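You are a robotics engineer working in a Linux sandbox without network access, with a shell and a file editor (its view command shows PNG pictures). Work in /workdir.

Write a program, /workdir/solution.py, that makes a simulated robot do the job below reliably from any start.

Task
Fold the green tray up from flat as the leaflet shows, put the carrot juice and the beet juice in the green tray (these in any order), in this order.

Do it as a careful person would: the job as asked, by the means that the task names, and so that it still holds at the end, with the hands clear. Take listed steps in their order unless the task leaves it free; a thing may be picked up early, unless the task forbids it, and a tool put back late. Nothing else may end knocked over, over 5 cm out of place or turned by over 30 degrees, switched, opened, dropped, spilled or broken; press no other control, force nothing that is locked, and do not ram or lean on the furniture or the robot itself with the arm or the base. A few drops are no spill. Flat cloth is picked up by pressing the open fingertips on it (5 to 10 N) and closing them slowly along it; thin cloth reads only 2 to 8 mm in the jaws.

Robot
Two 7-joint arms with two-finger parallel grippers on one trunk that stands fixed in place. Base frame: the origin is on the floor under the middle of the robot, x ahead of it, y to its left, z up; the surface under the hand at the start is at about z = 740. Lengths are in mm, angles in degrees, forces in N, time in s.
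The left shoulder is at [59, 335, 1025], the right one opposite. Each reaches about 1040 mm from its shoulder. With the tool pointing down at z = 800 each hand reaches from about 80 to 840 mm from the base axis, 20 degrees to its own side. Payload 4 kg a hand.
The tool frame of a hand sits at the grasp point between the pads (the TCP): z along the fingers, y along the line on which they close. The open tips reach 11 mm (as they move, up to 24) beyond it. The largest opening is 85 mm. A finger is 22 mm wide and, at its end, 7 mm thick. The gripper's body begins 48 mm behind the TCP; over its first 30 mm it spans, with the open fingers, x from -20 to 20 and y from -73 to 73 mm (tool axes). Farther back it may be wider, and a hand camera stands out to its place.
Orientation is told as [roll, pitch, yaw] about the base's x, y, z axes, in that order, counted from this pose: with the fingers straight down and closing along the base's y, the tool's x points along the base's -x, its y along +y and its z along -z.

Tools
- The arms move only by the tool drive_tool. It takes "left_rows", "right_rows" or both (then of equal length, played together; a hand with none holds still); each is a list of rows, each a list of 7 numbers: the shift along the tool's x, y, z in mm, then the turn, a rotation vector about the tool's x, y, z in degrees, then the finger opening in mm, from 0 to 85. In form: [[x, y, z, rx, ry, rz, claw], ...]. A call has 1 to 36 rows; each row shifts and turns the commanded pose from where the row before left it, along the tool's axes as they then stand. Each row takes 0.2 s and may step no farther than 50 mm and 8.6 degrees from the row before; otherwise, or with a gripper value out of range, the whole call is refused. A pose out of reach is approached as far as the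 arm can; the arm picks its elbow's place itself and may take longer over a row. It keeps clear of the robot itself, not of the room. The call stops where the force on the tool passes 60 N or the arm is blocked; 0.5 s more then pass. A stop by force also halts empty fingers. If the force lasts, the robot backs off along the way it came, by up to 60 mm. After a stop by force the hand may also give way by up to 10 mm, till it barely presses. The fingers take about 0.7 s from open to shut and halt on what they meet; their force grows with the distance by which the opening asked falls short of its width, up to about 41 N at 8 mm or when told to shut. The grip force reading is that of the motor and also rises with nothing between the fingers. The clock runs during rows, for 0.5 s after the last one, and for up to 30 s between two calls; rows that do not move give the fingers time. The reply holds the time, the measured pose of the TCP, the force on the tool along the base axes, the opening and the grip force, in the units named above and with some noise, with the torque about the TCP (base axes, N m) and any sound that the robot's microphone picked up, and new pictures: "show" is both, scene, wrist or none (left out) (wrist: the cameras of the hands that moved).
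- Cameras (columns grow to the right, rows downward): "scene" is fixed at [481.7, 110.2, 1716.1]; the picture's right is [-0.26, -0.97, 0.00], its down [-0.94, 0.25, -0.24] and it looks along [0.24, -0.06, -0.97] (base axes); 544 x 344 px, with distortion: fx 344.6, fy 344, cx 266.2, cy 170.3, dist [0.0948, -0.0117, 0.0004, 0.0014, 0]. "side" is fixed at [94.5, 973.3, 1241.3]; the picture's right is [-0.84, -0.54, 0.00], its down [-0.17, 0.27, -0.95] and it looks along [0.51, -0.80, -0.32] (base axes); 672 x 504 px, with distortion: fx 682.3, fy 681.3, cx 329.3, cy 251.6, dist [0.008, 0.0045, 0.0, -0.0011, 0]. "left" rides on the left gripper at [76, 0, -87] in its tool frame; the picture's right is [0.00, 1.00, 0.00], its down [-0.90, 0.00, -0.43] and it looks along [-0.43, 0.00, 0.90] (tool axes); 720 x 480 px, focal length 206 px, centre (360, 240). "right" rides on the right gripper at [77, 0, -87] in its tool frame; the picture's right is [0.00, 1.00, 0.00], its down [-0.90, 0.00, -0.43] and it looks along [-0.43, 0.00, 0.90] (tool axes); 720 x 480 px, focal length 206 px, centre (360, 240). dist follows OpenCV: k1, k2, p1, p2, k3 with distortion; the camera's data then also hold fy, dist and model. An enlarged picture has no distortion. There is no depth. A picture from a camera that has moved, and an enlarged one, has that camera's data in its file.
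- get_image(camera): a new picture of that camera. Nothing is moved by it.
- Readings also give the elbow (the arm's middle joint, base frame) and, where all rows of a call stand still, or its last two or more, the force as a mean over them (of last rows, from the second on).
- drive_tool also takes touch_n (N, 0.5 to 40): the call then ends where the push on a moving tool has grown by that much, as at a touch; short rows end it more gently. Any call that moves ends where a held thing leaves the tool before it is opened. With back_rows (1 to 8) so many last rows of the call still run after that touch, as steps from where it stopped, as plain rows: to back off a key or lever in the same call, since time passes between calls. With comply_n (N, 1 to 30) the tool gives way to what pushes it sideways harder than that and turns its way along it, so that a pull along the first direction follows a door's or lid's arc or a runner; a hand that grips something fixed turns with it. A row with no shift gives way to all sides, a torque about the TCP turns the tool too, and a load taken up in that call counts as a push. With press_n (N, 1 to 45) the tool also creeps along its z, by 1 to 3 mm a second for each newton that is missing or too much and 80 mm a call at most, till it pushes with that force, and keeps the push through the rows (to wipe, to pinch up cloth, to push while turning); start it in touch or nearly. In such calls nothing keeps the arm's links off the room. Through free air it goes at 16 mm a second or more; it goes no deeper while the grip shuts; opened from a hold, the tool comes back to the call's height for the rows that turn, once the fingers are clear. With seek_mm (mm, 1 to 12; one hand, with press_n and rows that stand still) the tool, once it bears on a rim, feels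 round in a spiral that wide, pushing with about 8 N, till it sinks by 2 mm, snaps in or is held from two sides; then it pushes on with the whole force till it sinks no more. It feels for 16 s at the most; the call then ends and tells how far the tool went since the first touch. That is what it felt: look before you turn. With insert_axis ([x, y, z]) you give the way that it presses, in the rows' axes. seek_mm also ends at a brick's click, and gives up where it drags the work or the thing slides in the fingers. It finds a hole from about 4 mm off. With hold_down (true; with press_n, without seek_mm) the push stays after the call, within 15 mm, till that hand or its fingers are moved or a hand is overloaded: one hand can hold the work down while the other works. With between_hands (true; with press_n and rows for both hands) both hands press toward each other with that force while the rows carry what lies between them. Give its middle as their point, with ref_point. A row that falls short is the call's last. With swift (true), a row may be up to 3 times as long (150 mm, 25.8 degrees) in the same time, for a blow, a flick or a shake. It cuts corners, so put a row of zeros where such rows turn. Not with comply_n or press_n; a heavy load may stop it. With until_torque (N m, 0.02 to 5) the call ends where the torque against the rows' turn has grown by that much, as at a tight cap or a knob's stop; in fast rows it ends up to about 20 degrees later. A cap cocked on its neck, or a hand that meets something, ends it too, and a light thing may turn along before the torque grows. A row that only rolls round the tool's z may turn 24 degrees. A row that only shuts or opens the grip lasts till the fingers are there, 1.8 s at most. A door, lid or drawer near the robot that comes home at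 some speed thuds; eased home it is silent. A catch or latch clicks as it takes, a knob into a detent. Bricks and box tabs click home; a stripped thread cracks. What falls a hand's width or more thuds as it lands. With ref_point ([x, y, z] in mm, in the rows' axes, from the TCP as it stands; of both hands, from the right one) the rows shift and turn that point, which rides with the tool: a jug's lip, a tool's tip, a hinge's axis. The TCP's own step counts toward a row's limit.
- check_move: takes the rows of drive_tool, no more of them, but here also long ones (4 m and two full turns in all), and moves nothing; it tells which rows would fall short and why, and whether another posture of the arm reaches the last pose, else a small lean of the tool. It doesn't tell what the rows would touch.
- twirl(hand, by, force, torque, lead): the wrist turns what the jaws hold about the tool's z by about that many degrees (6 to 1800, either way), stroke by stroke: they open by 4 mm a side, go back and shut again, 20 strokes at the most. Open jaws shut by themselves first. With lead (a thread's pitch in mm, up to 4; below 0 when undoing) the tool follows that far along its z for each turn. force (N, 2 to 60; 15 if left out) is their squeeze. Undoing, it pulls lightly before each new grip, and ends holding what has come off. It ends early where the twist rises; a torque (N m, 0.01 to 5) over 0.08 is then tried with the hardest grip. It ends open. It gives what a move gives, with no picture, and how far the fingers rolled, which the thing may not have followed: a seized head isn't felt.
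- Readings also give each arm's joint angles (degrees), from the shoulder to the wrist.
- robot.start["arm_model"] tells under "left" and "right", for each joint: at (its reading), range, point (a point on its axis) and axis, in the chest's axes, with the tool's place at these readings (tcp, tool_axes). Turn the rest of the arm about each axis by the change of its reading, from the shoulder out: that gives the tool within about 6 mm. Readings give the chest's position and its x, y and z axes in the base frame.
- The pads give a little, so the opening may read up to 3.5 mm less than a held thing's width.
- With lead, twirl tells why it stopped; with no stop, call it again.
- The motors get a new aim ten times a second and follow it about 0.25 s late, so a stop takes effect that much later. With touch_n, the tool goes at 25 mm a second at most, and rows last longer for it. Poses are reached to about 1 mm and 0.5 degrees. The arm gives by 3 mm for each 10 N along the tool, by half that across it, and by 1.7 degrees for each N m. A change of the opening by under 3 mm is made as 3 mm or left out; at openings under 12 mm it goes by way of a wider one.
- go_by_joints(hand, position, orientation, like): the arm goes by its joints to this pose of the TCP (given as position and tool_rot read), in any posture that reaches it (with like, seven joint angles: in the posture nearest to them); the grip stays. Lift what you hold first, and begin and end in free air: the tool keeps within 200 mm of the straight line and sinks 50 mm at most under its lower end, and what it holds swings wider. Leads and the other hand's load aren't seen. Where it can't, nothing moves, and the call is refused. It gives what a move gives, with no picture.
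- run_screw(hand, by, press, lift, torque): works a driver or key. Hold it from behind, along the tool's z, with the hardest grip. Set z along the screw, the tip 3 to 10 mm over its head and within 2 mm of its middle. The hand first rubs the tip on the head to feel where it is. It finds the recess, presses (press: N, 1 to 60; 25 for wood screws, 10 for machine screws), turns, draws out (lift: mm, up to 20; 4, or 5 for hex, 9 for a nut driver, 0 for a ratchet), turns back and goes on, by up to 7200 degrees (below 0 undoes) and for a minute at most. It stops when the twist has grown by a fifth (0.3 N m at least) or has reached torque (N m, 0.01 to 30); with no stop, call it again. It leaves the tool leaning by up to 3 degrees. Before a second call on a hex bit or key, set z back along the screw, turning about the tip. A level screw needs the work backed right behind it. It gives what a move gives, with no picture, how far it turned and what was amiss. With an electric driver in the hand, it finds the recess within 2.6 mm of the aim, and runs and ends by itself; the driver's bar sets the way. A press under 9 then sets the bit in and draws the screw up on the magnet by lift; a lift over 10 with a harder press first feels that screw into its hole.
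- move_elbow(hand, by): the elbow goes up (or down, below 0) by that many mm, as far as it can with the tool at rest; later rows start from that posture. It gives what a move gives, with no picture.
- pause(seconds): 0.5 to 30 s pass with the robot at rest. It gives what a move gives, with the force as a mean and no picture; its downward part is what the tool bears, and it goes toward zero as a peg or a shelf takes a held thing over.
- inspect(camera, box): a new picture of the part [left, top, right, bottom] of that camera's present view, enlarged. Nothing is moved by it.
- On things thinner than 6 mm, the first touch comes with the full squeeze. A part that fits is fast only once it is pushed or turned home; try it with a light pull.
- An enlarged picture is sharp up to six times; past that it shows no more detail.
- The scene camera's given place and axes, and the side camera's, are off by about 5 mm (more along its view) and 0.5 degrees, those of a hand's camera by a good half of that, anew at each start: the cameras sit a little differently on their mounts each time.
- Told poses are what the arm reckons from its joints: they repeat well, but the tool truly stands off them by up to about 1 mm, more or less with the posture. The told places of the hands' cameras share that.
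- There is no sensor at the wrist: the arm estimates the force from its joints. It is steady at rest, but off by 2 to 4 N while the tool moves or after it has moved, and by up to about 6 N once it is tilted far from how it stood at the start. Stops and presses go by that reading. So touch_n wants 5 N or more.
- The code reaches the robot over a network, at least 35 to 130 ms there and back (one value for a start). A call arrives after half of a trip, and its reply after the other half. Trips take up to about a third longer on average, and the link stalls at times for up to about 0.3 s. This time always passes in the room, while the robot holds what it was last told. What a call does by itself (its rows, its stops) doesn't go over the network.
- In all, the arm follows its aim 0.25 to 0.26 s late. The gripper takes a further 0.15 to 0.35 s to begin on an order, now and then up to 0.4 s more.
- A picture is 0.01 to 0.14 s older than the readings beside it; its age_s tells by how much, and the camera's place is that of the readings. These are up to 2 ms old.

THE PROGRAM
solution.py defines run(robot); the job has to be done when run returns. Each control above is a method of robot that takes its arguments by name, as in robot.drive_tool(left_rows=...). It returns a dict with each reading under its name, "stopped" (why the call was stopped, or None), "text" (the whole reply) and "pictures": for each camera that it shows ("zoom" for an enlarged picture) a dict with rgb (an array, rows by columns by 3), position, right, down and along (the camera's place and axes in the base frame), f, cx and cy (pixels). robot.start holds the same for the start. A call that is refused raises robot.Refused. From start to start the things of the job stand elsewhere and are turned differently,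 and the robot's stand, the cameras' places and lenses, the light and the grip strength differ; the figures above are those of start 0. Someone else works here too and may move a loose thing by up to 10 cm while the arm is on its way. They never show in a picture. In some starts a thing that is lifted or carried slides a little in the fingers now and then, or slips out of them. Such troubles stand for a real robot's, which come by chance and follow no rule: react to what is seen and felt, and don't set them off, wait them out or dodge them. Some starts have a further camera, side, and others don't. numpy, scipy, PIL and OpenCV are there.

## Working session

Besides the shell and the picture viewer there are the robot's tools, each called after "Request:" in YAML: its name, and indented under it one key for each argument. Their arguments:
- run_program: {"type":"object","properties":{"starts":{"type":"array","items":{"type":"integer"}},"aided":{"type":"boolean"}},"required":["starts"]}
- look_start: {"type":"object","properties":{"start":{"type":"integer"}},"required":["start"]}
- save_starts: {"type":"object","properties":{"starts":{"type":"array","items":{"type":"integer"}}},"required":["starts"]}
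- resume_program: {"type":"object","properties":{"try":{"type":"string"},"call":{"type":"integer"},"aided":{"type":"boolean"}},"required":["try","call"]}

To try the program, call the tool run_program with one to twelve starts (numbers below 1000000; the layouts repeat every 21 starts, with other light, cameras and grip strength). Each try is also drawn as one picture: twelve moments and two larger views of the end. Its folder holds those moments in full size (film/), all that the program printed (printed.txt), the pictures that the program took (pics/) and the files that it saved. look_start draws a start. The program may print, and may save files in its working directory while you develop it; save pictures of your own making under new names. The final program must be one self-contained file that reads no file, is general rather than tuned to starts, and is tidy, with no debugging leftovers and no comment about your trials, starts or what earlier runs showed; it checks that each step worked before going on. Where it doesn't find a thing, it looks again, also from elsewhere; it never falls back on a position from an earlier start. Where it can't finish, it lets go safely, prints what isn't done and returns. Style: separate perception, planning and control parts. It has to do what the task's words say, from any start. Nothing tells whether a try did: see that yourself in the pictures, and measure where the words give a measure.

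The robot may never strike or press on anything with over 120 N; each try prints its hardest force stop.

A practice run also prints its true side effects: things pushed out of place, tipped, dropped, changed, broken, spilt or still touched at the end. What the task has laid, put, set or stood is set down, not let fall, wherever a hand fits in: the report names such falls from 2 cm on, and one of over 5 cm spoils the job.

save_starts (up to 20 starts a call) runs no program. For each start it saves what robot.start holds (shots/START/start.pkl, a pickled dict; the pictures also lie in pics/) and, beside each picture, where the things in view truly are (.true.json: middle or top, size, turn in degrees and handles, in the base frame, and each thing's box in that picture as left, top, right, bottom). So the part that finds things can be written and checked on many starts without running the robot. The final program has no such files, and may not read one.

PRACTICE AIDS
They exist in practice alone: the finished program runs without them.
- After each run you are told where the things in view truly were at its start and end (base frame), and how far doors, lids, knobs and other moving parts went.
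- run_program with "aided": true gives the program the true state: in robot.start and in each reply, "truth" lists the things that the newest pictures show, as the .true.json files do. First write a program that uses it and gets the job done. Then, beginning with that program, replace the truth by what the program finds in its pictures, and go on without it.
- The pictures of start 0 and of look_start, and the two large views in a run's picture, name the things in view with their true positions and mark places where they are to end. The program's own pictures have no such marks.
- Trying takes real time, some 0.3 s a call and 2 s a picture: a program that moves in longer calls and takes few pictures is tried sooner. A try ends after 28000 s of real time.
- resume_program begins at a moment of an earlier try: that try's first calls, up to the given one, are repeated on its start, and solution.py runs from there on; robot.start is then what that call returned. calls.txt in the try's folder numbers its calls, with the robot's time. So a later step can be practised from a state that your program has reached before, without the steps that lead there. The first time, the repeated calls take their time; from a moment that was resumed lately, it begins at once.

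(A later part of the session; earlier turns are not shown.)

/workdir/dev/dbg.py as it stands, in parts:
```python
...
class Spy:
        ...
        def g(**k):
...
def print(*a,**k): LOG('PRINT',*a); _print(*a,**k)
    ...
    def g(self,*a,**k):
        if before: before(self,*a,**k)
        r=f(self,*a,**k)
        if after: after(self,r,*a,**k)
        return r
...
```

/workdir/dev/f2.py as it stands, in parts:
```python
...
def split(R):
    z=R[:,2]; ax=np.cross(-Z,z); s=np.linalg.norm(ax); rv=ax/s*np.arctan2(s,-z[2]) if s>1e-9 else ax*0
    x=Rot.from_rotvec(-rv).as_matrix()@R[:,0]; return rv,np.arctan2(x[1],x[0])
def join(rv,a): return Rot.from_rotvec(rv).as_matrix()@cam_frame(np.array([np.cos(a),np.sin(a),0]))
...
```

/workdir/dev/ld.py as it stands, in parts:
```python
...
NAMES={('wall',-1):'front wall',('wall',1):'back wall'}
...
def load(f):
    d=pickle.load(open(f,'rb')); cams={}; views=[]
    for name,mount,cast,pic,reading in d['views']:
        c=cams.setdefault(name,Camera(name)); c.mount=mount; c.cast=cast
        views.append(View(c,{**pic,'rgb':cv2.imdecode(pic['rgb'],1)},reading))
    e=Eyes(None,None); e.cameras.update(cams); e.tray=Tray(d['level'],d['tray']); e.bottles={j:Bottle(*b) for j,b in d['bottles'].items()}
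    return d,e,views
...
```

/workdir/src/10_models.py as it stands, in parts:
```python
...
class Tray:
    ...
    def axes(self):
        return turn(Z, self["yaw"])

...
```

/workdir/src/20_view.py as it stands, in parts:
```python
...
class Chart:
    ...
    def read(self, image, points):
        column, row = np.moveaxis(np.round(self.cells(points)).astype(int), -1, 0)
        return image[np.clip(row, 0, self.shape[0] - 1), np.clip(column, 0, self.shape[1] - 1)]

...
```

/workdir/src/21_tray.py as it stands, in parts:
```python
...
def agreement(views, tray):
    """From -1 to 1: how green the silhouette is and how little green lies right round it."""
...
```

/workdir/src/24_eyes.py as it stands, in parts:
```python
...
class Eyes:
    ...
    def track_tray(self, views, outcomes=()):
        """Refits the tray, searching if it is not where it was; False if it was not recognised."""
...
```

```bash
cd /workdir && cat src/50_job.py dev/dbg.py; cat dev/lg.sh; cat dev/ov.py dev/ld.py
```

```text
# ======================================================================== the job

def watch_pose(hand, axes, opening):
    """In the tray's frame: from here a hand's camera sees its own half of the tray."""
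    camera, side = axes[:, 0], 1 if hand == "right" else -1
    return Pose(side * (70 + 50 * abs(camera[0])) * U - 55 * camera + CROSSING * Z, axes, opening)


class Job:
    def __init__(self, robot):
        self.arms = Arms(robot)
        self.eyes = Eyes(robot, self.arms)
        self.steps = folding_steps()
        self.holder = None
        self.settled = False        # whether the tray has been given a place to be folded at

    # ------------------------------------------------------------ looking

    def clear_hands(self):
        for hand in sorted(HANDS, key=lambda hand: hand in self.arms.pressing):
            self.arms.park(hand)
        self.holder = None

    def watch(self, hand, axes, opening=20):
        self.arms.travel(hand, self.eyes.tray.to_base(watch_pose(hand, axes, opening)))

    def look(self, hands, outcomes=()):
        """Updates tray and bottles from the scene camera and the cameras of these hands."""
        heights = {hand: camera_point(self.arms.pose(hand))[2] - self.arms.level for hand in hands}
        views = [self.eyes.close_up()] + [self.eyes.view(hand) for hand in hands if heights[hand] > 115]
        self.eyes.track_bottles(views)
        if not self.eyes.track_tray(views, outcomes):
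            self.look_afresh(outcomes)
            raise Setback("the tray was not where it had been")

    def look_afresh(self, outcomes=()):
        """Looks at the whole table with the hands out of the way, and if need be with their cameras."""
        self.clear_hands()
        views = [self.eyes.view("scene")]
        for hand in (None, *HANDS):
            if hand:
                self.watch(hand, tool_axes(-V))
                views.append(self.eyes.view(hand))
                self.arms.park(hand)
            seen = self.eyes.track_bottles(views)
            if self.eyes.track_tray(views, outcomes) and len(seen) == len(JUICES):
                return
        if not self.eyes.track_tray(views, outcomes):
            raise GiveUp("the tray cannot be made out any more")

    def survey(self):
        """Finds the blank, feels for the table, calibrates the cameras on the blank and maps the table."""
        for attempt in range(5):
            self.clear_hands()
            views = [self.eyes.view(name) for name in (("scene", *HANDS) if attempt % 2 else ("scene",))]
            if not self.eyes.find_blank(views):
                continue
            views = []
            for hand in sorted(HANDS, key=lambda hand: self.eyes.tray["y"] * MIRROR[hand][1]):
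                for camera in (U * MIRROR[hand][1], -V):
                    self.watch(hand, tool_axes(camera), 0)
                    views.append(self.eyes.view(hand))
                if len(views) == 2 * len(HANDS) and self.eyes.find_blank(views[-1:]):
                    self.feel_level(hand)
                self.arms.park(hand)
            if self.eyes.calibrate(views + [self.eyes.close_up()]):
                self.eyes.view("scene")
                self.eyes.map_table()
                return
        raise GiveUp("the green blank was not found")

    def feel_level(self, hand):
        arms, eyes = self.arms, self.eyes
        floor = eyes.tray.to_base(tips_at(np.zeros(3), tool_axes(-V), 0))
        arms.follow(hand, [within_reach(hand, floor.shifted(height * Z)) for height in (150, 70)])
        if not arms.feel(hand, arms.aim[hand].shifted(-150 * Z), 8):
            raise GiveUp("the table was not felt")
        arms.level = arms.pose(hand).point[2] - finger_reach(0) - CARD
        eyes.tray = Tray(arms.level, eyes.tray.values)

    # ------------------------------------------------------------ folding

    def site(self):
        return site_of(self.eyes.tray, self.eyes.table, self.eyes.obstacles())

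    def take_hold(self, grip):
        """Presses the floor down, after a last look from just above it."""
        arms, eyes = self.arms, self.eyes
        arms.park(other_hand(grip.hand))
        self.holder = None
        pose = eyes.tray.to_base(grip.pose)
        arms.travel(grip.hand, pose, [pose])
        arms.follow(grip.hand, [within_reach(grip.hand, pose.shifted(130 * Z))])
        self.look([grip.hand])
        if pose.gap(eyes.tray.to_base(grip.pose))[0] > 12:
            raise Setback("the tray has been moved")
        arms.press(grip.hand, eyes.tray.to_base(grip.pose), grip.depth)
        self.holder = grip

    def holds(self, grip):
        if self.holder is None or self.holder.hand != grip.hand or max(self.holder.pose.gap(grip.pose)) > 1:
            return False
        miss = self.arms.pose(grip.hand).point - self.eyes.tray.to_base(grip.pose).point
        return np.hypot(*miss[:2]) < 9 and self.arms.upward_force(grip.hand) > 8

    def slide(self, place, grip):
        self.take_hold(grip)
        tray = self.eyes.tray
        aim = tray.changed(dict(zip(PLACE, tray.place + 1.08 * (place - tray.place))))     # the fingers slip a little
        self.arms.follow(grip.hand, [aim.to_base(grip.pose).shifted(-grip.depth * Z)] * 2, 8, 3)
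        self.holder = None
        self.eyes.tray = tray.changed(dict(zip(PLACE, place)))
        self.watch(grip.hand, grip.pose.axes, grip.pose.opening)
        self.look([grip.hand])

    def make_room(self, step):
        """Slides the tray till the step has the reach and room that it needs; the first slide looks far ahead."""
        steps = [step] + [later for later in self.steps if later is not step]
        for _ in range(4):
            stance, spare = choose_stance(step, self.site())
            if spare > ENOUGH and self.settled:
                return stance
            slide = choose_slide(steps, self.eyes.tray, self.eyes.table, self.eyes.obstacles())
            if slide:
                self.slide(*slide)
            self.settled = True
            if not slide:
                break
        stance, spare = choose_stance(step, self.site())
        if spare < -12:
            raise GiveUp(f"there is no room to {step.name}")
        return stance

    def work(self, step, stance, attempt):
        """One go at a step, with a look before and after it."""
        arms, eyes, hand = self.arms, self.eyes, stance.hand
        strokes = step.strokes(stance, eyes.tray, attempt)
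        opening = strokes[0].poses[0].opening
        fresh = not self.holds(stance.holder)
        if fresh:
            self.take_hold(stance.holder)
        arms.travel(hand, eyes.tray.to_base(watch_pose(hand, stance.axes, opening)),
                    [eyes.tray.to_base(pose) for pose in outermost(work_poses(step, stance))])
        if fresh:
            self.look(HANDS)
            if not self.holds(stance.holder):
                raise Setback("the floor is not held as it should be")
        tray = eyes.tray
        try:
            arms.follow(hand, [within_reach(hand, tray.to_base(strokes[0].poses[0]).at_least(tray.level + 170))])
            for stroke in strokes:
                arms.perform(hand, stroke._replace(poses=[tray.to_base(pose) for pose in stroke.poses]))
            eyes.tray = tray.changed(step.result)
        finally:
            self.watch(hand, stance.axes, arms.aim[hand].opening)
            self.look(HANDS, step.outcomes)

    def achieve(self, step):
        for attempt in range(step.tries):
            if step.done(self.eyes.tray):
                return
            try:
                for needed in step.needs:
                    self.make_room(step)
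                    self.achieve(needed)
                self.work(step, self.make_room(step), attempt)
            except Setback as setback:
                print(f"Could not {step.name} yet: {setback}.")
        if step.essential and not step.done(self.eyes.tray):
            raise GiveUp(f"it was not possible to {step.name}")

    def fold(self):
        while self.steps:
            self.achieve(self.steps[0])
            self.steps.pop(0)

    # ------------------------------------------------------------ filling

    def loose_juices(self):
        eyes = self.eyes
        return [juice for juice in JUICES if juice not in eyes.bottles or not eyes.tray.holds(eyes.bottles[juice])]

    def pick_up(self, juice, grasp):
        arms, eyes, hand = self.arms, self.eyes, grasp.hand
        pose = grasp_pose(grasp, eyes.bottles[juice])
        arms.travel(hand, pose.drawn_back(APPROACH), [pose])
        try:
            for back, tolerance in ((APPROACH, 20), (45, 10)):
                arms.follow(hand, [pose.drawn_back(back)] * 2, 25)
                seen = eyes.track_bottles([eyes.close_up(), eyes.view(hand)])
                pose, before = grasp_pose(grasp, eyes.bottles[juice]), pose
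                if juice not in seen or max(pose.gap(before)) > tolerance:
                    raise Setback("it is not where it was")
            arms.follow(hand, [pose.drawn_back(45), pose], 12)
            arms.set_opening(hand, 2 * BOTTLE_RADIUS - 9)
            if abs(arms.pose(hand).opening - 2 * BOTTLE_RADIUS) > 6:
                raise Setback("the fingers did not shut on its body")
        except Setback:
            arms.set_opening(hand, 85)
            arms.follow(hand, [arms.aim[hand].drawn_back(60)], 20)
            raise

    def carry(self, juice, grasp):
        arms, eyes, hand = self.arms, self.eyes, grasp.hand
        grip, obstacles = arms.aim[hand], eyes.obstacles(but=juice)
        _, grasp, spot = choose_set_down(grasp, grip, eyes.tray, obstacles)
        goal = grasp_pose(grasp, spot, grip.opening)
        lifted, over = carry_route(hand, grip, goal, arms.level, obstacles)
        arms.follow(hand, [grip.shifted(20 * Z), lifted], 15, laden=True)
        arms.follow(hand, [over], 25, 6, laden=True)
        eyes.bottles[juice] = Bottle(over.point - GRIP_HEIGHT * Z, Z)
        before = eyes.tray
        eyes.track_tray([eyes.close_up(), eyes.view(hand)])
        goal = goal._replace(point=eyes.tray.origin + eyes.tray.axes @ before.local(goal.point))
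        arms.follow(hand, [goal.shifted((over.point[2] - goal.point[2]) * Z)], 25, laden=True)
        if arms.pose(hand).opening < 2 * BOTTLE_RADIUS - 6:
            raise Setback("it slipped out of the fingers")
        arms.feel(hand, goal.shifted(-8 * Z), 6)
        eyes.bottles[juice] = Bottle(goal.point - GRIP_HEIGHT * Z, Z)
        arms.set_opening(hand, RELEASE_OPENING)
        arms.follow(hand, [arms.aim[hand].drawn_back(APPROACH)], 20)

    def fill(self):
        eyes = self.eyes
        for _ in range(8):
            self.look_afresh()
            loose = [juice for juice in self.loose_juices() if juice in eyes.bottles]
            if not loose:
                break
            rating, grasp, juice = max(((*choose_grasp(eyes.bottles[juice], eyes.tray, eyes.obstacles(but=juice)), juice)
                                        for juice in loose), key=lambda choice: choice[0])
            if rating < -30:
                raise GiveUp(f"the {juice} juice cannot be reached")
            try:
                self.pick_up(juice, grasp)
                self.carry(juice, grasp)
            except Setback as setback:
                print(f"The {juice} juice is not in the tray yet: {setback}.")

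    def unfinished(self):
        return [step.name for step in self.steps] + [f"put the {juice} juice in the tray"
                                                     for juice in self.loose_juices()]


def run(robot):
    job = Job(robot)
    try:
        job.survey()
        job.fold()
        job.fill()
    except (GiveUp, Setback, robot.Refused) as trouble:
        print(f"Stopped: {trouble}.")
        job.clear_hands()
    unfinished = job.unfinished()
    print("Not done: " + "; ".join(unfinished) + "." if unfinished else "The tray is folded and holds both juices.")


# ======================================================================== development wrapper (not part of the final file)
import pickle, time, traceback
np.set_printoptions(precision=1, suppress=True, linewidth=200)
class Spy:
    def __init__(s, robot):
        s._r=robot; s.start=robot.start; s.Refused=robot.Refused; s.n=0; s.truth={}; s.last=robot.start; s.pics=[]; s.note(robot.start)
    flip=None
    def note(s,r):
        for t in r.get('truth') or []:
            if t['name']=='green tray' and s.flip is None: s.flip=t['yaw']%360<180
        for t in r.get('truth') or []:
            n=t['name']
            if s.flip: n=' '.join({'left':'right','right':'left','front':'back','back':'front'}.get(w,w) for w in n.split())
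            s.truth[n]=t
    def __getattr__(s, name):
        f=getattr(s._r,name)
        def g(**k):
            try: r=f(**k)
            except s.Refused as e: LOG('REFUSED',name,str(e)[:200]); raise
            s.n+=1; s.last=r if 'clock' in r else s.last
            s.note(r)
            for l in r['text'].split('\n'):
                if 'out of reach' in l or any(w in l.lower() for w in('click','sound','thud','crack','heard','microphone')): LOG('  TEXT',l[:170])
            if r['stopped'] and 'as much as was asked' not in r['stopped']: LOG('  STOP',r['stopped'][:90])
            return r
        return g
SPY=None
LOGF=None
def LOG(*a): _print(f'[{SPY.n}|{SPY.last.get("clock",0):.0f}]',*a,file=LOGF,flush=True)
import builtins; _print=builtins.print
def print(*a,**k): LOG('PRINT',*a); _print(*a,**k)
NAMES={('wall',-1):'front wall',('wall',1):'back wall'}
for su,e in((-1,'left'),(1,'right')):
    NAMES.update({('ear',su,-1):e+' front ear',('ear',su,1):e+' back ear',('outer',su):e+' outer wall',('top',su):e+' wall top',('inner',su):e+' inner wall'})
short=lambda n:''.join(w[0] for w in n.split()).upper()
SHOWN={}
def state(eyes):
    T=SPY.truth; t=eyes.tray; out=f'{t.place}'
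    g=T.get('green tray')
    if g: out+=f' err{t.place-[*g["centre"][:2],(g["yaw"]+180)%180-180]}'
    for k,n in NAMES.items():
        tr=T.get('green tray '+n,{}).get('now'); cur=(t[k],tr or 0)
        if max(abs(a-b) for a,b in zip(cur,SHOWN.get(k,(0,0))))>3.5:
            SHOWN[k]=cur; out+=f' {short(n)}={t[k]:.0f}'+(f'/{tr:.0f}' if tr is not None else '')
    return out
def wrap(cls,name,before=None,after=None):
    f=getattr(cls,name)
    def g(self,*a,**k):
        if before: before(self,*a,**k)
        r=f(self,*a,**k)
        if after: after(self,r,*a,**k)
        return r
    setattr(cls,name,g)
DATA=[]
def keep(kind,eyes,views,**k):
    if SAVE:
        pickle.dump(dict(kind=kind,level=eyes.tray.level,tray=eyes.tray.values,bottles={j:tuple(b) for j,b in eyes.bottles.items()},truth=dict(SPY.truth),
            views=[(v.camera.name,v.camera.mount,v.camera.cast,{**v.picture,'rgb':cv2.imencode('.png',v.picture['rgb'])[1]},v.reading) for v in views],**k),open(f'look_{SPY.n:03d}_{kind}.pkl','wb'))
SAVE=True
wrap(View,'__init__',after=lambda s,r,c,p,reading:setattr(s,'reading',{k:v for k,v in reading.items() if k.startswith(HANDS)}))
wrap(Eyes,'calibrate',before=lambda s,v:keep('cal',s,v),after=lambda s,r,v:LOG('calibrate',r,f'level {s.tray.level:.1f}',[round(agreement([x],s.tray),2) for x in v],state(s)))
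wrap(Eyes,'track_tray',before=lambda s,v,o=():keep('tray',s,v,outcomes=o),after=lambda s,r,v,o=():(o or not r or agreement(v,s.tray)<.85 or VERBOSE) and LOG(' tray',f'{agreement(v,s.tray):.2f}',state(s)))
VERBOSE=False
wrap(Eyes,'map_table',after=lambda s,r:pickle.dump((s.table.things,s.table.edges),open('table.pkl','wb')))
SEENB={}
def bots(s,r,v,but=None):
    for j in JUICES:
        b=s.bottles.get(j); t=SPY.truth.get(j+' juice')
        if b is None: LOG(' bottle',j,'unknown'); continue
        e=b.middle[:2]-t['centre'][:2] if t else np.zeros(2)
        if j not in SEENB or np.linalg.norm(SEENB[j]-b.middle)>8 or np.linalg.norm(e)>8:
            SEENB[j]=b.middle; LOG(' bottle',j,j in r,b.middle,'' if b.upright else 'LYING',f'like {likeness([BottleView(x,j) for x in v],b):.2f}',*([e,t['tilt']] if t else []))
wrap(Eyes,'track_bottles',before=lambda s,v,but=None:JOB.steps or keep('bottle',s,v),after=bots)
wrap(Job,'slide',before=lambda s,p,g:LOG('slide',s.eyes.tray.place,'->',p,g.hand),after=lambda s,r,p,g:LOG(' slid',state(s.eyes)))
FORCES=[]; NOW=''
def wb(s,step,st,a):
    global NOW; NOW=step.name; FORCES.clear(); LOG(step.name,st.hand[0],st.axes[:2,0].round().astype(int),f'try {a}' if a else '',f'm{choose_stance(step,s.site())[1]:.0f}')
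wrap(Job,'work',before=wb,after=lambda s,r,step,st,a:FORCE and LOG('  F',' '.join(FORCES)))
FORCE=False
wrap(Arms,'follow',after=lambda s,r,h,p,pace=45,*a,**k:pace<20 and FORCES.append(f'{np.hypot(*s.reading[h+"_force"][:2]):.0f},{s.reading[h+"_force"][2]:.0f}'))
wrap(Job,'pick_up',before=lambda s,j,g:LOG('pick',j,g),after=lambda s,r,j,g:LOG(' grip',s.arms.pose(g.hand).opening,s.arms.reading[g.hand+'_grasp_force']))
wrap(Job,'carry',after=lambda s,r,j,g:LOG(' placed',s.eyes.tray.local(s.eyes.bottles[j].foot)))
def jinit(s,r,robot):
    global JOB; JOB=s
wrap(Job,'__init__',after=jinit)
RESUME=None; EDIT=None
_survey=Job.survey
def survey(s):
    if not RESUME: return _survey(s)
    d=pickle.load(open('/workdir/runs/'+RESUME[0],'rb')); e=s.eyes
    import glob
    for f in sorted(glob.glob('/workdir/runs/'+RESUME[0].split('/')[0]+'/look_*_tray.pkl'))[:7]+['/workdir/runs/'+RESUME[0]]:
        for name,mount,cast,pic,reading in pickle.load(open(f,'rb'))['views']: e.cameras[name].mount=mount; e.cameras[name].cast=cast
    e.tray=Tray(d['level'],d['tray']); s.arms.level=d['level']; e.bottles={j:Bottle(*b) for j,b in d['bottles'].items()}
    v=e.view('scene'); e.table=Table(v,e.tray); e.table.things&=e.table.chart.lay(v,v.covered)==0; e.table.leave_out(e.bottles.values())
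    tf='/workdir/runs/'+RESUME[0].split('/')[0]+'/table.pkl'
    import os
    if os.path.exists(tf): e.table.things,e.table.edges=pickle.load(open(tf,'rb')); e.table.leave_out([])
    pickle.dump((e.table.things,e.table.edges),open('table.pkl','wb'))
    s.steps=s.steps[RESUME[1]:]; s.settled=True
    if s.steps:
        for h in HANDS:
            if s.arms.upward_force(h)>10:
                g=next(s.steps[0].stances()).holder
                if g.hand==h and s.arms.pose(h).gap(e.tray.to_base(g.pose))[1]<5: s.holder=g; s.arms.aim[h]=s.arms.pressing[h]=s.arms.aim[h].shifted(-s.arms.upward_force(h)/3*Z).opened(g.pose.opening)
    s.look([h for h in HANDS if s.arms.pose(h).point[0]>430],d.get('outcomes',()))
    if EDIT: EDIT(s)
Job.survey=survey
TRACE=()
def trace(s,r,h,p,pace=45,*a,**k):
    if pace<30 and JOB.steps and any(w in NOW for w in TRACE):
        t=SPY.truth; t0=dict(SHOWN2); out=''
        for k_,n in NAMES.items():
            v=t.get('green tray '+n,{}).get('now')
            if v is not None and abs(v-SHOWN2.get(n,0))>1: SHOWN2[n]=v; out+=f' {short(n)}={v:.0f}'
        q=s.pose(h); LOG('   ',JOB.eyes.tray.local(q.point+q.axes[:,2]*finger_reach(q.opening)).round().astype(int),f'op{q.opening:.0f} g{s.reading[h+"_grasp_force"]:.0f} F',(JOB.eyes.tray.axes.T@s.reading[h+'_force']).round().astype(int),*([s.reading[other_hand(h)+'_force']] if BOTH else []),out)
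SHOWN2={}; BOTH=False
def peek(s,r,h,p,pace=45,*a,**k):
    if pace<30 and JOB.steps and any(w in NOW for w in TRACE): SPY.get_image(camera=h)
wrap(Arms,'follow',after=peek); wrap(Arms,'follow',after=trace)
FINE=0; STOP_AFTER=None
_follow=Arms.follow
def fine(s,h,p,pace=45.,swing=8.,laden=False,**k):
    if FINE and pace<20 and JOB.steps and any(w in NOW for w in TRACE):
        st=in_steps(s.aim[h],p,pace,swing)
        for i in range(0,len(st),FINE): _follow(s,h,st[i:i+FINE],pace,swing,laden,**k)
    else: _follow(s,h,p,pace,swing,laden,**k)
Arms.follow=fine
NWORK=[0]
def wa(s,r,step,st,a):
    NWORK[0]+=1
    if STOP_AFTER and NWORK[0]>=STOP_AFTER: raise SystemExit
wrap(Job,'work',after=wa)
_run=run
def run(robot):
    global SPY,LOGF
    SPY=Spy(robot); t=time.time(); LOGF=open('log.txt','w')
    try: _run(SPY)
    except SystemExit: pass
    except Exception: print(traceback.format_exc())
    if 'truth' in robot.start:
        SPY.get_image(camera='scene'); SHOWN.clear()
    LOG('end',state(JOB.eyes),f'real {time.time()-t:.0f}s cpu {time.process_time():.0f}s')
#!/bin/bash
# lg.sh run [width]
grep -v " bottle " /workdir/runs/$1/log.txt | grep -v "STOP stopped in row .*held thing" | cut -c1-${2:-130} | sed 's/^\[[0-9]*|[0-9]*\]    *\[/ [/; s/  */ /g'
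exec(open('/workdir/dev/ld.py').read())
rows=[]; opts=[a for a in sys.argv[1:] if a[0]=='-']
for f in sys.argv[1:]:
    if f[0]=='-': continue
    d,e,views=load(f); ok=e.track_tray(views,d.get('outcomes',()))
    print(f[-22:],ok,[round(float(agreement([v],e.tray)),2) for v in views])
    rows.append([overlay(v,e.tray,e.bottles.values(),crop='-full' not in opts,mask='-raw' not in opts) for v in views])
sheet(rows)
import pickle,json,glob,time,sys
exec(''.join(open(f).read() for f in sorted(glob.glob('/workdir/src/*.py'))))
np.set_printoptions(precision=1,suppress=True,linewidth=200)
NAMES={('wall',-1):'front wall',('wall',1):'back wall'}
for su,e in((-1,'left'),(1,'right')):
    NAMES.update({('ear',su,-1):e+' front ear',('ear',su,1):e+' back ear',('outer',su):e+' outer wall',('top',su):e+' wall top',('inner',su):e+' inner wall'})
def load(f):
    d=pickle.load(open(f,'rb')); cams={}; views=[]
    for name,mount,cast,pic,reading in d['views']:
        c=cams.setdefault(name,Camera(name)); c.mount=mount; c.cast=cast
        views.append(View(c,{**pic,'rgb':cv2.imdecode(pic['rgb'],1)},reading))
    e=Eyes(None,None); e.cameras.update(cams); e.tray=Tray(d['level'],d['tray']); e.bottles={j:Bottle(*b) for j,b in d['bottles'].items()}
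    return d,e,views
def truth_tray(d,tray):
    return tray.changed({k:d['truth']['green tray '+n]['now'] for k,n in NAMES.items() if 'green tray '+n in d['truth']})
def overlay(v,tray,bottles=(),width=520,crop=True,mask=True):
    im=v.picture['rgb'][...,::-1].copy()
    pts=v.pixels(np.vstack(tray.outlines())); H,W=v.shape
    lo,hi=(np.clip(pts.min(0)-30,0,[W-50,H-50]),np.clip(pts.max(0)+30,50,[W,H])) if crop else (np.zeros(2),np.array([W,H]))
    c=(lo+hi)/2; half=max((hi-lo)[0],(hi-lo)[1]*1.5)/2; k=width/2/half; size=(width,width*2//3)
    M=np.array([[k,0,width/2-c[0]*k],[0,k,size[1]/2-c[1]*k]]); im=cv2.warpAffine(im,M,size,flags=cv2.INTER_CUBIC)
    tf=lambda p:fixed_point(p*k+M[:,2])
    if mask:
        for cnt in cv2.findContours(v.hidden.astype(np.uint8),cv2.RETR_LIST,cv2.CHAIN_APPROX_SIMPLE)[0]: cv2.polylines(im,[tf(cnt[:,0].astype(float))],True,(0,0,255),1,shift=4)
        for o in tray.outlines(): cv2.polylines(im,[tf(v.pixels(o))],True,(0,255,255),1,cv2.LINE_AA,shift=4)
        for b in bottles:
            for p in b.surfaces().values(): cv2.polylines(im,[cv2.convexHull(tf(v.pixels(p)))],True,(255,255,0),1,cv2.LINE_AA,shift=4)
    return im
def sheet(rows,out='/workdir/m.png'):
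    n=max(map(len,rows)); cv2.imwrite(out,np.vstack([np.hstack(r+[r[0]*0]*(n-len(r))) for r in rows]))
```

```bash
cd /workdir && ls runs | tail -8; grep -v "STOP stopped in row .*held thing" runs/035_start33/log.txt | cut -c1-170; echo; tail -25 runs/035_start30/log.txt | cut -c1-220
```

```text
033_start2
034_start2
035_start21
035_start25
035_start30
035_start33
035_start37
035_start40
[23|70] calibrate True level 739.8 [np.float32(0.98), np.float32(0.97), np.float32(0.95), np.float32(0.96), np.float32(0.96)] [ 556.1 -123.3  -26.3] err[ 0.1  0.7 -0.3]
[24|70]  bottle carrot True [539.5 173.8 805.8]  like 0.65 [-1.5 -0.2] 0
[24|70]  bottle beet unknown
[24|70] slide [ 556.1 -123.3  -26.3] -> [ 484.1 -111.3  -26.3] left
[29|78]  bottle beet True [674.5 -20.  805.8]  like 0.57 [-1.5  0. ] 0
[37|90]  slid [ 494.5 -114.6  -26.6] err[-0.5  1.4  0.4]
[37|90] raise the near wall r [0 1]  m14
[67|140]  tray 0.96 [ 496.8 -115.3  -26.3] err[-0.2  0.7 -0.3] FW=88/87 LFE=-35/-38 RFE=-39/-38
[67|140] raise the far wall l [ 0 -1]  m13
[100|205]  tray 0.90 [ 496.2 -114.   -26.1] err[ 0.2  1.  -0.1] BW=89/88 LFE=-39/-38 LBE=-39/-38 RBE=35/-38
[100|205] turn in the near right ear r [ 0 -1]  m14
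[125|270]  tray 0.94 [ 497.6 -113.9  -25.4] err[ 0.6  1.1 -0.4] FW=83/83 RFE=93/87
[125|270] slide [ 497.6 -113.9  -25.4] -> [ 473.6 -149.9  -25.4] left
[142|310]  slid [ 477.6 -149.3  -25.2] err[-0.4  0.7 -0.2] RBE=39/-38
[142|310] turn in the far right ear r [ 0 -1]  m14
[166|362]  tray 0.95 [ 464.3 -148.1  -25. ] err[0.3 0.9 0. ] BW=83/83 RFE=85/87 RBE=92/93
[166|362] turn in the near left ear l [ 0 -1]  m14
[192|423]  tray 0.97 [ 464.  -146.6  -24.7] err[0.  1.4 0.3] FW=74/74 LFE=90/84
[192|423] turn in the far left ear l [ 0 -1]  m14
[202|440]  tray 0.40 [ 464.  -146.6  -24.7] err[-1.   1.4  0.3] BW=81/75 LBE=86/86
[209|454]  tray 0.96 [ 465.1 -144.7  -25.2] err[ 0.1  3.3 -0.2] LBE=82/86
[214|466]  tray 0.95 [ 464.3 -146.6  -24.8] err[-0.7  1.4  0.2] BW=75/75 LBE=90/86
[214|466] PRINT Could not turn in the far left ear yet: the tray was not where it had been.
[214|466] square the near wall l [ 0 -1]  m14
[237|497]  tray 0.96 [ 464.9 -146.   -24.9] err[-0.1  1.   0.1] FW=88/88
[237|497] square the far wall l [ 0 -1]  m14
[248|510]  tray 0.96 [ 465.1 -145.9  -24.9] err[0.1 1.1 0.1] BW=87/89
[248|510] raise the left end l [1 0]  m1
[265|542]  tray 0.96 [ 469.4 -147.5  -25. ] err[ 3.4 -0.5  0. ] LOW=26/26 LWT=26/32
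[265|542] lock the left end l [ 0 -1]  m7
[288|581]  tray 0.98 [ 466.6 -145.9  -25. ] err[ 0.6  1.1 -0. ] LFE=89/90 LOW=88/90 LWT=88/83 LIW=96/96
[288|581] slide [ 466.6 -145.9  -25. ] -> [ 442.6 -121.9  -25. ] left
[304|604]  slid [ 446.6 -126.7  -25. ] err[ 0.6  1.3 -0. ] RBE=96/92
[304|604] raise the right end r [-1  0]  m12
[332|650]  tray 0.97 [ 442.7 -125.4  -25. ] err[-3.3  3.6  0. ]
[332|650] raise the right end r [-1  0] try 1 m14
[348|676]  tray 0.96 [ 442.9 -125.6  -25. ] err[-4.1  3.4 -0. ]
[348|676] raise the right end r [-1  0] try 2 m14
[366|706]  tray 0.96 [ 440.6 -125.7  -25.1] err[-4.4  3.3 -0.1] ROW=36/40 RWT=19/6 RIW=-7/8
[366|706] lock the right end r [ 0 -1]  m9
[388|749]  tray 0.98 [ 444.4 -128.5  -25.4] err[ 0.4  1.5 -0.4] ROW=90/90 RWT=87/83 RIW=97/96
[399|790] pick carrot Grasp(hand='right', angle=np.float64(300.0), lean=np.float64(45.0), camera=1)
[409|805]  grip 49.5 23.9
[417|819]  placed [-47.   -0.    1.6]
[421|824]  bottle carrot True [ 402.1 -108.1  807.4]  like 0.74 [0.1 0.9] 0
[426|835] pick beet Grasp(hand='left', angle=np.float64(135.0), lean=np.float64(45.0), camera=1)
[433|849] PRINT The beet juice is not in the tray yet: it is not where it was.
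[441|870] pick beet Grasp(hand='right', angle=np.float64(180.0), lean=np.float64(45.0), camera=1)
[451|891]  grip 49.5 25.4
[459|910]  placed [47.   0.   1.6]
[463|917]  bottle beet True [ 485.2 -145.8  805.8]  like 0.37 [-1.8  0.2] 0
[463|917]  tray 0.72 [ 443.8 -127.1  -25.2] err[ 0.8  1.9 -0.2] BW=97/87 RBE=88/90
[463|917] PRINT The tray is folded and holds both juices.
[464|917] end [ 443.8 -127.1  -25.2] err[ 0.8  1.9 -0.2] FW=87/87 BW=97/87 LFE=89/90 LBE=91/90 LOW=89/90 LWT=91/84 LIW=96/95 RFE=86/90 RBE=88/90 ROW=91/90 RWT=88/84 RIW=9

[191|354]  tray 0.97 [608.  102.3 -96.6] err[ 0.  -0.7  0.4] FW=88/87
[191|354] square the far wall l [0 1]  m14
[203|378]  tray 0.97 [607.2 102.7 -96. ] err[ 0.2 -0.3 -0. ] BW=86/86
[203|378] raise the left end l [1 0]  m14
[220|410]  tray 0.97 [607.2 100.5 -96. ] err[ 0.2 -2.5 -0. ] LOW=38/41
[220|410] lock the left end l [0 1]  m14
[238|444]  tray 0.99 [607.4 101.6 -96. ] err[ 0.4 -1.4  0. ] LFE=92/90 LOW=88/90 LWT=88/84 LIW=96/96
[238|444] raise the right end r [-1  0]  m14
[269|499]  tray 0.92 [608.5 104.  -96.2] err[ 0.5  2.  -0.2] ROW=36/41
[269|499] lock the right end r [ 0 -1]  m14
[287|530]  tray 0.98 [608.6 100.8 -96.2] err[ 0.6 -1.2 -0.2] RFE=95/90 ROW=88/90 RWT=88/83 RIW=97/96
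[293|543] pick beet Grasp(hand='left', angle=np.float64(180.0), lean=np.float64(45.0), camera=1)
[303|565]  grip 49.0 41.2
[311|578]  placed [47.   0.   1.6]
[315|593]  bottle beet True [606.7  52.5 807.7]  like 0.61 [-0.3 -0.5] 0
[315|593] pick carrot Grasp(hand='right', angle=np.float64(165.0), lean=np.float64(45.0), camera=1)
[325|614]  grip 49.0 40.0
[333|628]   TEXT right hand out of reach, approached as far as the arm can: row 3 (row 3: the arm would meet the other arm; short by 8.0 mm and 0.0 degrees)
[333|628]  placed [-47.    0.    1.6]
[334|629]   TEXT right hand out of reach, approached as far as the arm can: row 2 (row 2: the arm would meet the other arm; short by 35.0 mm and 0.0 degrees)
[337|642]  bottle carrot True [672.5  67.7 766.1] LYING like 0.66 [-0.5  3.7] 90
[337|642]  bottle beet True [629.5  30.  807.7]  like 0.63 [-1.5 -0. ] 0
[337|642] PRINT Stopped: the carrot juice cannot be reached.
[337|642] PRINT Not done: put the carrot juice in the tray.
[338|642] end [668.6  66.3 -96.7] err[ 4.6 -0.7 -1.7] FW=81/86 BW=92/86 LFE=91/90 LBE=90/90 LOW=89/89 LWT=89/85 LIW=96/94 RFE=95/90 RBE=96/90 ROW=90/90 RWT=88/84 RIW=97/95 real 911s cpu 21s
```

```bash
cd /workdir && python3 dev/ov.py runs/035_start33/look_202_tray.pkl && ls runs/035_start33/ | tr '\n' ' '
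```

```text
rt33/look_202_tray.pkl False [0.95, 0.94, -0.45]
calls.txt film film.png log.txt look_023_cal.pkl look_029_tray.pkl look_037_tray.pkl look_042_tray.pkl look_049_tray.pkl look_067_tray.pkl look_075_tray.pkl look_082_tray.pkl look_100_tray.pkl look_108_tray.pkl look_116_tray.pkl look_125_tray.pkl look_134_tray.pkl look_142_tray.pkl look_147_tray.pkl look_155_tray.pkl look_166_tray.pkl look_175_tray.pkl look_183_tray.pkl look_192_tray.pkl look_202_tray.pkl look_209_tray.pkl look_214_tray.pkl look_219_tray.pkl look_227_tray.pkl look_237_tray.pkl look_248_tray.pkl look_265_tray.pkl look_288_tray.pkl look_296_tray.pkl look_304_tray.pkl look_309_tray.pkl look_317_tray.pkl look_332_tray.pkl look_348_tray.pkl look_366_tray.pkl look_388_tray.pkl look_394_bottle.pkl look_394_tray.pkl look_399_bottle.pkl look_399_tray.pkl look_404_bottle.pkl look_407_bottle.pkl look_413_tray.pkl look_421_bottle.pkl look_421_tray.pkl look_426_bottle.pkl look_426_tray.pkl look_431_bottle.pkl look_436_bottle.pkl look_436_tray.pkl look_441_bottle.pkl look_441_tray.pkl look_446_bottle.pkl look_449_bottle.pkl look_455_tray.pkl look_463_bottle.pkl look_463_tray.pkl pics printed.txt solution.py table.pkl 
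```

View /workdir/m.png

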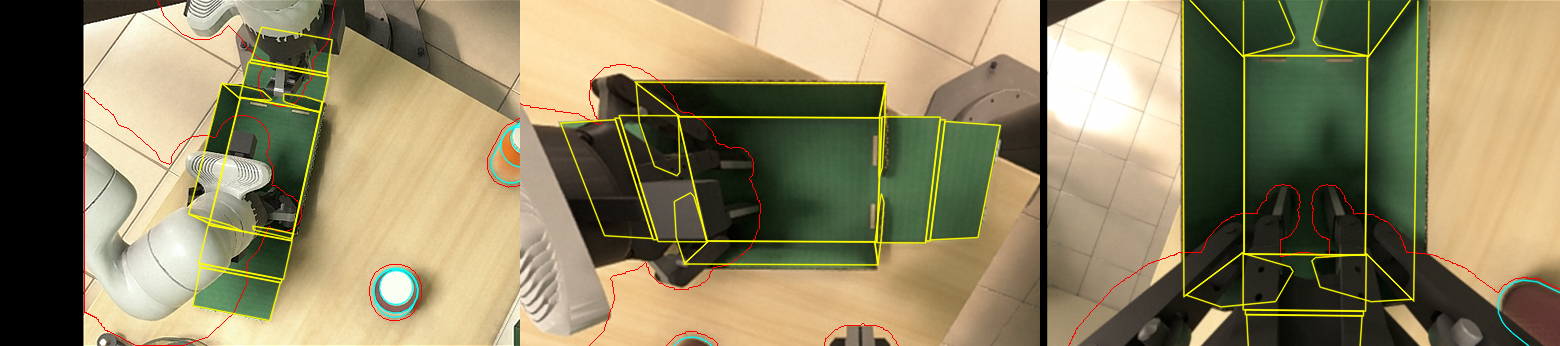

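```bash
cd /workdir && cat > dev/t_track.py <<'E'
exec(open('/workdir/dev/ld.py').read())
import multiprocessing as mp
if len(sys.argv)>1 and sys.argv[1].endswith('.py'): exec(open(sys.argv.pop(1)).read())
def one(f):
    d,e,views=load(f); g=d['truth'].get('green tray')
    if not g: return None
    t0=time.time(); prior=e.tray; ok=e.track_tray(views,d.get('outcomes',())); t=e.tray
    true=np.array([*g['centre'][:2],(g['yaw']+180)%180-180]); err=t.place-true; err[:2]=t.axes[:2,:2].T@err[:2]
    e0=prior.place-true; e0[:2]=t.axes[:2,:2].T@e0[:2]
    ang={n:(t[k],d['truth']['green tray '+n]['now']) for k,n in NAMES.items() if 'green tray '+n in d['truth']}
    return f,ok,agreement(views,t),err,e0,ang,time.time()-t0,len(views),bool(d.get('outcomes'))
fs=[f for a in sys.argv[1:] for f in sorted(glob.glob(a))]
with mp.Pool(8) as p: R=[r for r in p.map(one,fs) if r]
short=lambda n:''.join(w[0] for w in n.split()).upper()
import collections
by=collections.defaultdict(list)
for r in R: by[r[0].split('/')[-2]].append(r)
allerr=[]
for run,rs in by.items():
    bias=np.median([r[3] for r in rs],0); print(run,'bias',bias,'n',len(rs))
    for f,ok,ag,err,e0,ang,dt,nv,oc in rs:
        allerr.append(err-bias)
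        bad=[f'{short(n)}={a:.0f}/{b:.0f}' for n,(a,b) in ang.items() if abs(a-b)>(5 if n.endswith(('front wall','back wall')) else 14 if 'ear' in n or 'outer' in n else 999)]
        if not ok or ag<.85 or np.abs(err-bias)[:2].max()>1.8 or abs(err[2])>1 or bad: print('  ',f[-17:-9],'O' if oc else ' ',nv,ok,f'{ag:.2f}',err-bias,'prior',e0-bias,*bad)
allerr=np.array(allerr); print('rms',np.sqrt((allerr**2).mean(0)).round(2).tolist(),'max',np.abs(allerr).max(0),'time',np.mean([r[6] for r in R]).round(2))
E
nproc; python3 dev/t_track.py 'runs/035_*/look_*_tray.pkl'
```

```text
2
035_start21 bias [-0.3 -0.2 -0.1] n 47
   look_066 O 2 True 0.95 [ 1.1  0.9 -0.6] prior [ 0.  -3.6 -1.1] RFE=18/-38
   look_073   2 True 0.94 [ 1.2 -0.5 -0.6] prior [ 1.3  1.9 -0.6] RFE=18/-38
   look_079   2 True 0.93 [-0.6  0.9  0.1] prior [ 2.  -1.7 -0.6] BW=-5/0 RFE=18/-38
   look_095 O 2 True 0.91 [-0.9 -0.1  0.1] prior [-0.6  0.9  0.1] RFE=18/-38
   look_103   2 True 0.95 [ 0.1  2.9 -0.9] prior [-1.8  1.   0.1] RFE=20/-38
   look_111   3 True 0.94 [ 0.   0.4 -0.1] prior [ 0.1  3.  -0.9] RFE=20/-38
   look_268 O 3 True 0.97 [2.1 0.  0.1] prior [-1.  -0.4  0. ]
   look_302 O 3 True 0.99 [ 0.8  2.3 -0.2] prior [ 2.7  1.5 -0. ]
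   look_359   3 True 0.89 [-3.  -0.1  0.1] prior [ 0.8 -0.4  0.3]
   look_374 O 3 True 0.93 [-2.6  0.   0.1] prior [-3.  -0.2  0.1]
   look_390 O 3 True 0.92 [-2.7 -0.9  0. ] prior [-2.6 -1.   0.1]
   look_406 O 3 True 0.96 [-2.5  0.1  0.2] prior [-1.7 -0.9  0. ]
   look_426 O 3 True 0.99 [ 0.7  2.  -0.2] prior [-1.5  0.   0.2]
   look_432   1 True 0.94 [1.9 4.4 0.3] prior [ 0.7  2.  -0.2] BW=91/86
   look_446   2 True 0.91 [ 6.4  7.4 -0.1] prior [1.9 4.4 0.3] FW=83/91 BW=91/86
   look_454   1 True 0.94 [5.9 5.9 0.5] prior [ 6.4  7.4 -0.1] FW=85/91 BW=93/86
   look_468   2 True 0.64 [ 5.9  7.8 -0.2] prior [5.8 6.  0.5] FW=85/91 BW=95/86
   look_475   1 True 0.88 [6.3 6.4 0.9] prior [ 6.   7.7 -0.2] BW=94/86
035_start25 bias [ 0.5 -0.1  0.5] n 30
   look_210 O 3 True 0.89 [ 3.3 -0.2  0.2] prior [-0.1 -0.6  0.2]
   look_230 O 3 True 0.99 [-0.7  4.4 -0.7] prior [ 1.1 -0.2 -0.8]
   look_239   2 True 0.95 [ 0.   2.9 -1.8] prior [-0.8  4.4 -0.7]
   look_274 O 3 True 0.97 [-2.3  0.1 -0.6] prior [-0.   0.  -0.6]
   look_301   1 True 0.94 [0.7 3.6 0.6] prior [ 0.9 -1.   0. ]
   look_323   1 True 0.91 [0.7 3.9 1.2] prior [-0.4  0.1  0.2]
   look_337   2 True 0.80 [-0.1  0.3  0.2] prior [0.6 3.9 1.2]
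   look_345   1 True 0.85 [0.5 3.8 1. ] prior [-0.1  0.3  0.2]
035_start30 bias [ 0.7  0.2 -0.1] n 31
   look_066 O 2 True 0.97 [ 0.1  0.  -0.2] prior [ 0.9 -2.8  0.4] LFE=32/-37
   look_072   2 True 0.94 [ 0.6  0.8 -0.6] prior [-1.1  0.9 -0.2] LFE=32/-37
   look_080   2 True 0.97 [ 0.6  0.1 -0.3] prior [-4.8 -1.5  1.8] LFE=33/-37
   look_086   2 True 0.93 [ 0.9 -0.  -0.2] prior [ 0.6  0.1 -0.3] LFE=33/-37
   look_093   2 True 0.96 [-0.5 -0.4 -0.3] prior [ 1.1 -1.  -0.2] LFE=34/-37
   look_109 O 2 True 0.93 [-0.6 -0.5  0.4] prior [ 0.3  0.7 -0.3] LFE=34/-37
   look_116   2 True 0.97 [ 0.1 -0.5  0.4] prior [-1.6 -0.6  0.4] LFE=34/-37
   look_124   3 True 0.97 [ 0.  -0.3  0.4] prior [ 0.1 -0.5  0.4] LFE=34/-37
   look_133 O 3 True 0.96 [ 0.  -0.1 -0.4] prior [ 1.3 -3.2 -1.6] LFE=34/-37
   look_143 O 3 True 0.96 [-0.3  0.5  0.3] prior [0.8 2.  1.6] LFE=34/-37
   look_151   2 True 0.95 [-0.4 -0.4  0.5] prior [-0.3  0.5  0.3] LFE=35/-37
   look_159   3 True 0.93 [-0.1  0.1  0.5] prior [-0.4 -0.4  0.5] LFE=34/-37
   look_269 O 3 True 0.92 [-2.8  0.1 -0.1] prior [-0.  -0.1 -0.1]
   look_293   1 True 0.96 [-0.2  2.8 -0.4] prior [ 0.3  1.5 -0.1]
   look_307   2 True 0.95 [ 0.2  3.2 -0.2] prior [-0.2  2.8 -0.4]
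   look_315   1 True 0.94 [-0.1  2.6 -0.4] prior [ 0.2  3.3 -0.2]
   look_329   2 True 0.95 [ 0.3  2.9 -0.3] prior [-0.1  2.6 -0.4]
   look_337   1 True 0.89 [-0.5  4.5 -1.6] prior [-27.9 -57.8  -1.3] FW=81/86 BW=92/86
035_start33 bias [-0.3  1.  -0.2] n 45
   look_100 O 2 True 0.90 [ 0.1 -0.   0. ] prior [-0.3 -0.4 -0.1] RBE=35/-38
   look_108   2 True 0.95 [ 0.5 -0.  -0.1] prior [ 0.1 -0.   0. ] RBE=36/-38
   look_116   3 True 0.94 [-0.5 -0.2 -0.1] prior [-0.8  0.4 -0.1] RBE=36/-38
   look_125 O 3 True 0.94 [ 0.4  0.2 -0.2] prior [-0.  -1.1 -1.1] RBE=37/-38
   look_134   2 True 0.91 [-0.1 -0.1 -0.1] prior [ 0.4  0.2 -0.2] RBE=38/-38
   look_142   2 True 0.93 [-0.3 -0.6 -0. ] prior [-3.7 -2.8 -0.2] RBE=39/-38
   look_147   2 True 0.95 [ 0.1 -0.4 -0.2] prior [-0.3 -0.6 -0. ] RBE=40/-38
   look_155   3 True 0.94 [ 0.5  0.2 -0.2] prior [-0.4  0.5 -0.2] RBE=39/-38
   look_202 O 3 False 0.40 [-1.1 -0.2  0.4] prior [-1.1 -0.2  0.4] BW=81/75
   look_209 O 1 True 0.96 [-1.   2.  -0.1] prior [-1.1 -0.2  0.4]
   look_265 O 3 True 0.96 [ 3.7 -0.   0.2] prior [-1.  -0.4  0.3]
   look_317   3 True 0.97 [-3.3  0.1  0.1] prior [0.3 0.4 0.1]
   look_332 O 3 True 0.97 [-4.2  0.9  0.2] prior [-3.8  1.   0.1]
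   look_348 O 3 True 0.96 [-4.9  0.3  0.2] prior [-5.1  0.5  0.2]
   look_366 O 3 True 0.96 [-5.   0.2  0.1] prior [-3.   1.2  0.2]
   look_394   1 True 0.94 [-0.2 -2.1 -0.2] prior [ 1.4 -0.  -0.2]
   look_421   1 True 0.88 [ 0.  -0.4 -0.9] prior [ 0.4  0.8 -0.1] BW=97/87
   look_455   2 True 0.89 [ 0.5  0.9 -0.1] prior [ 0.3  0.8 -0.2] BW=93/87
   look_463   1 True 0.72 [ 0.3  1.1 -0.1] prior [ 0.5  0.9 -0.1] BW=97/87
035_start37 bias [-0.5 -0.7 -0. ] n 36
   look_082 O 2 True 0.94 [-0.3 -1.   1. ] prior [-1.3 -2.  -0.3] LFE=30/-37 RFE=31/-37
   look_089   2 True 0.92 [-2.   0.3  0.5] prior [1.1 0.7 1. ] LFE=30/-37 RFE=31/-37
   look_096   2 True 0.93 [0.5 0.1 0.7] prior [-2.   0.3  0.5] LFE=30/-37 RFE=31/-37
   look_112 O 2 True 0.91 [0.5 0.4 0.2] prior [-0.5  0.4  0.7] LFE=30/-37 RFE=32/-37
   look_120   2 True 0.95 [-0.1 -1.5  0.5] prior [0.5 0.4 0.2] LFE=30/-37 RFE=32/-37
   look_128   3 True 0.94 [-0.2  1.1 -0. ] prior [-0.1 -1.5  0.5] LFE=30/-37 RFE=33/-37
   look_137 O 3 True 0.97 [-0.2  0.9  0.2] prior [ 0.  -2.1 -1. ] LFE=30/-37
   look_147 O 3 True 0.97 [-0.8  1.3 -0.1] prior [0.5 3.8 1.2] LFE=30/-37
   look_156   2 True 0.94 [-0.8  0.5 -0.1] prior [-0.8  1.3 -0.1] LFE=31/-37
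   look_164   3 True 0.91 [-0.7  1.  -0.1] prior [-0.8  0.5 -0.1] LFE=32/-37
   look_233 O 3 True 0.94 [ 2.6 -0.1 -0.1] prior [-0.1 -0.1 -0.2]
   look_273 O 3 True 0.98 [-2.4 -0.9 -0.5] prior [ 0.1  0.  -0.6]
   look_317 O 3 True 0.88 [-3.7 -1.   0.4] prior [ 0.3 -0.7  0.5]
   look_337 O 3 True 0.98 [ 5.6 -2.4  0.3] prior [-2.8 -1.3  0.4]
035_start40 bias [-0.2 -1.3  0.1] n 37
   look_085 O 2 True 0.97 [-0.8 -0.7 -0.3] prior [-0.3 -2.8  0.5] LFE=29/-36
   look_092   2 True 0.94 [ 1.4 -0.5 -0. ] prior [-0.9  0.3 -0.3] LFE=29/-36
   look_099   2 True 0.95 [ 0.  -0.5 -0.2] prior [ 1.5 -0.5 -0. ] LFE=30/-36
   look_115 O 2 True 0.94 [-0.5 -0.1 -0.1] prior [ 0.8  1.6 -1.2] LFE=31/-36
   look_122   2 True 0.97 [ 0.3 -1.3  0.5] prior [-1.5 -0.1 -0.1] LFE=30/-36
   look_129   3 True 0.98 [-0.8  0.3  0.1] prior [ 0.3 -1.3  0.5] LFE=30/-36
   look_138 O 3 True 0.97 [-0.4  0.5  0.1] prior [-0.8  0.3  0.1] LFE=30/-36
   look_148 O 3 True 0.97 [ 0.5  0.  -0.2] prior [0.5 1.6 1.1] LFE=30/-37
   look_157   2 True 0.95 [-0.5  1.1 -0.3] prior [ 0.4  1.  -0.2] LFE=32/-37
   look_165   3 True 0.92 [-0.9  0.3 -0.4] prior [-0.4  0.1 -0.3] LFE=31/-37
   look_277 O 3 True 0.98 [-3.5 -1.   0. ] prior [ 0.3 -0.5 -0.1]
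   look_285   2 True 0.95 [ 0.3  4.1 -1.2] prior [-4.4 -1.1  0. ]
   look_333 O 3 True 0.92 [-2.8 -1.2  0.6] prior [ 0.5 -0.9  0.7]
   look_352 O 3 True 0.98 [ 6.3 -2.   0.5] prior [-2.8 -1.2  0.6]
   look_403   1 True 0.89 [0.8 1.8 0.4] prior [0.3 0.5 0.5]
rms [1.49, 1.43, 0.42] max [6.4 7.8 1.8] time 0.96
```

```bash
cd /workdir && python3 dev/ov.py runs/035_start33/look_317_tray.pkl runs/035_start21/look_359_tray.pkl runs/035_start40/look_352_tray.pkl
```

```text
rt33/look_317_tray.pkl True [0.95, 0.98, 0.94]
rt21/look_359_tray.pkl True [0.88, 0.78, 0.96]
rt40/look_352_tray.pkl True [0.92, 0.99, 0.98]
```

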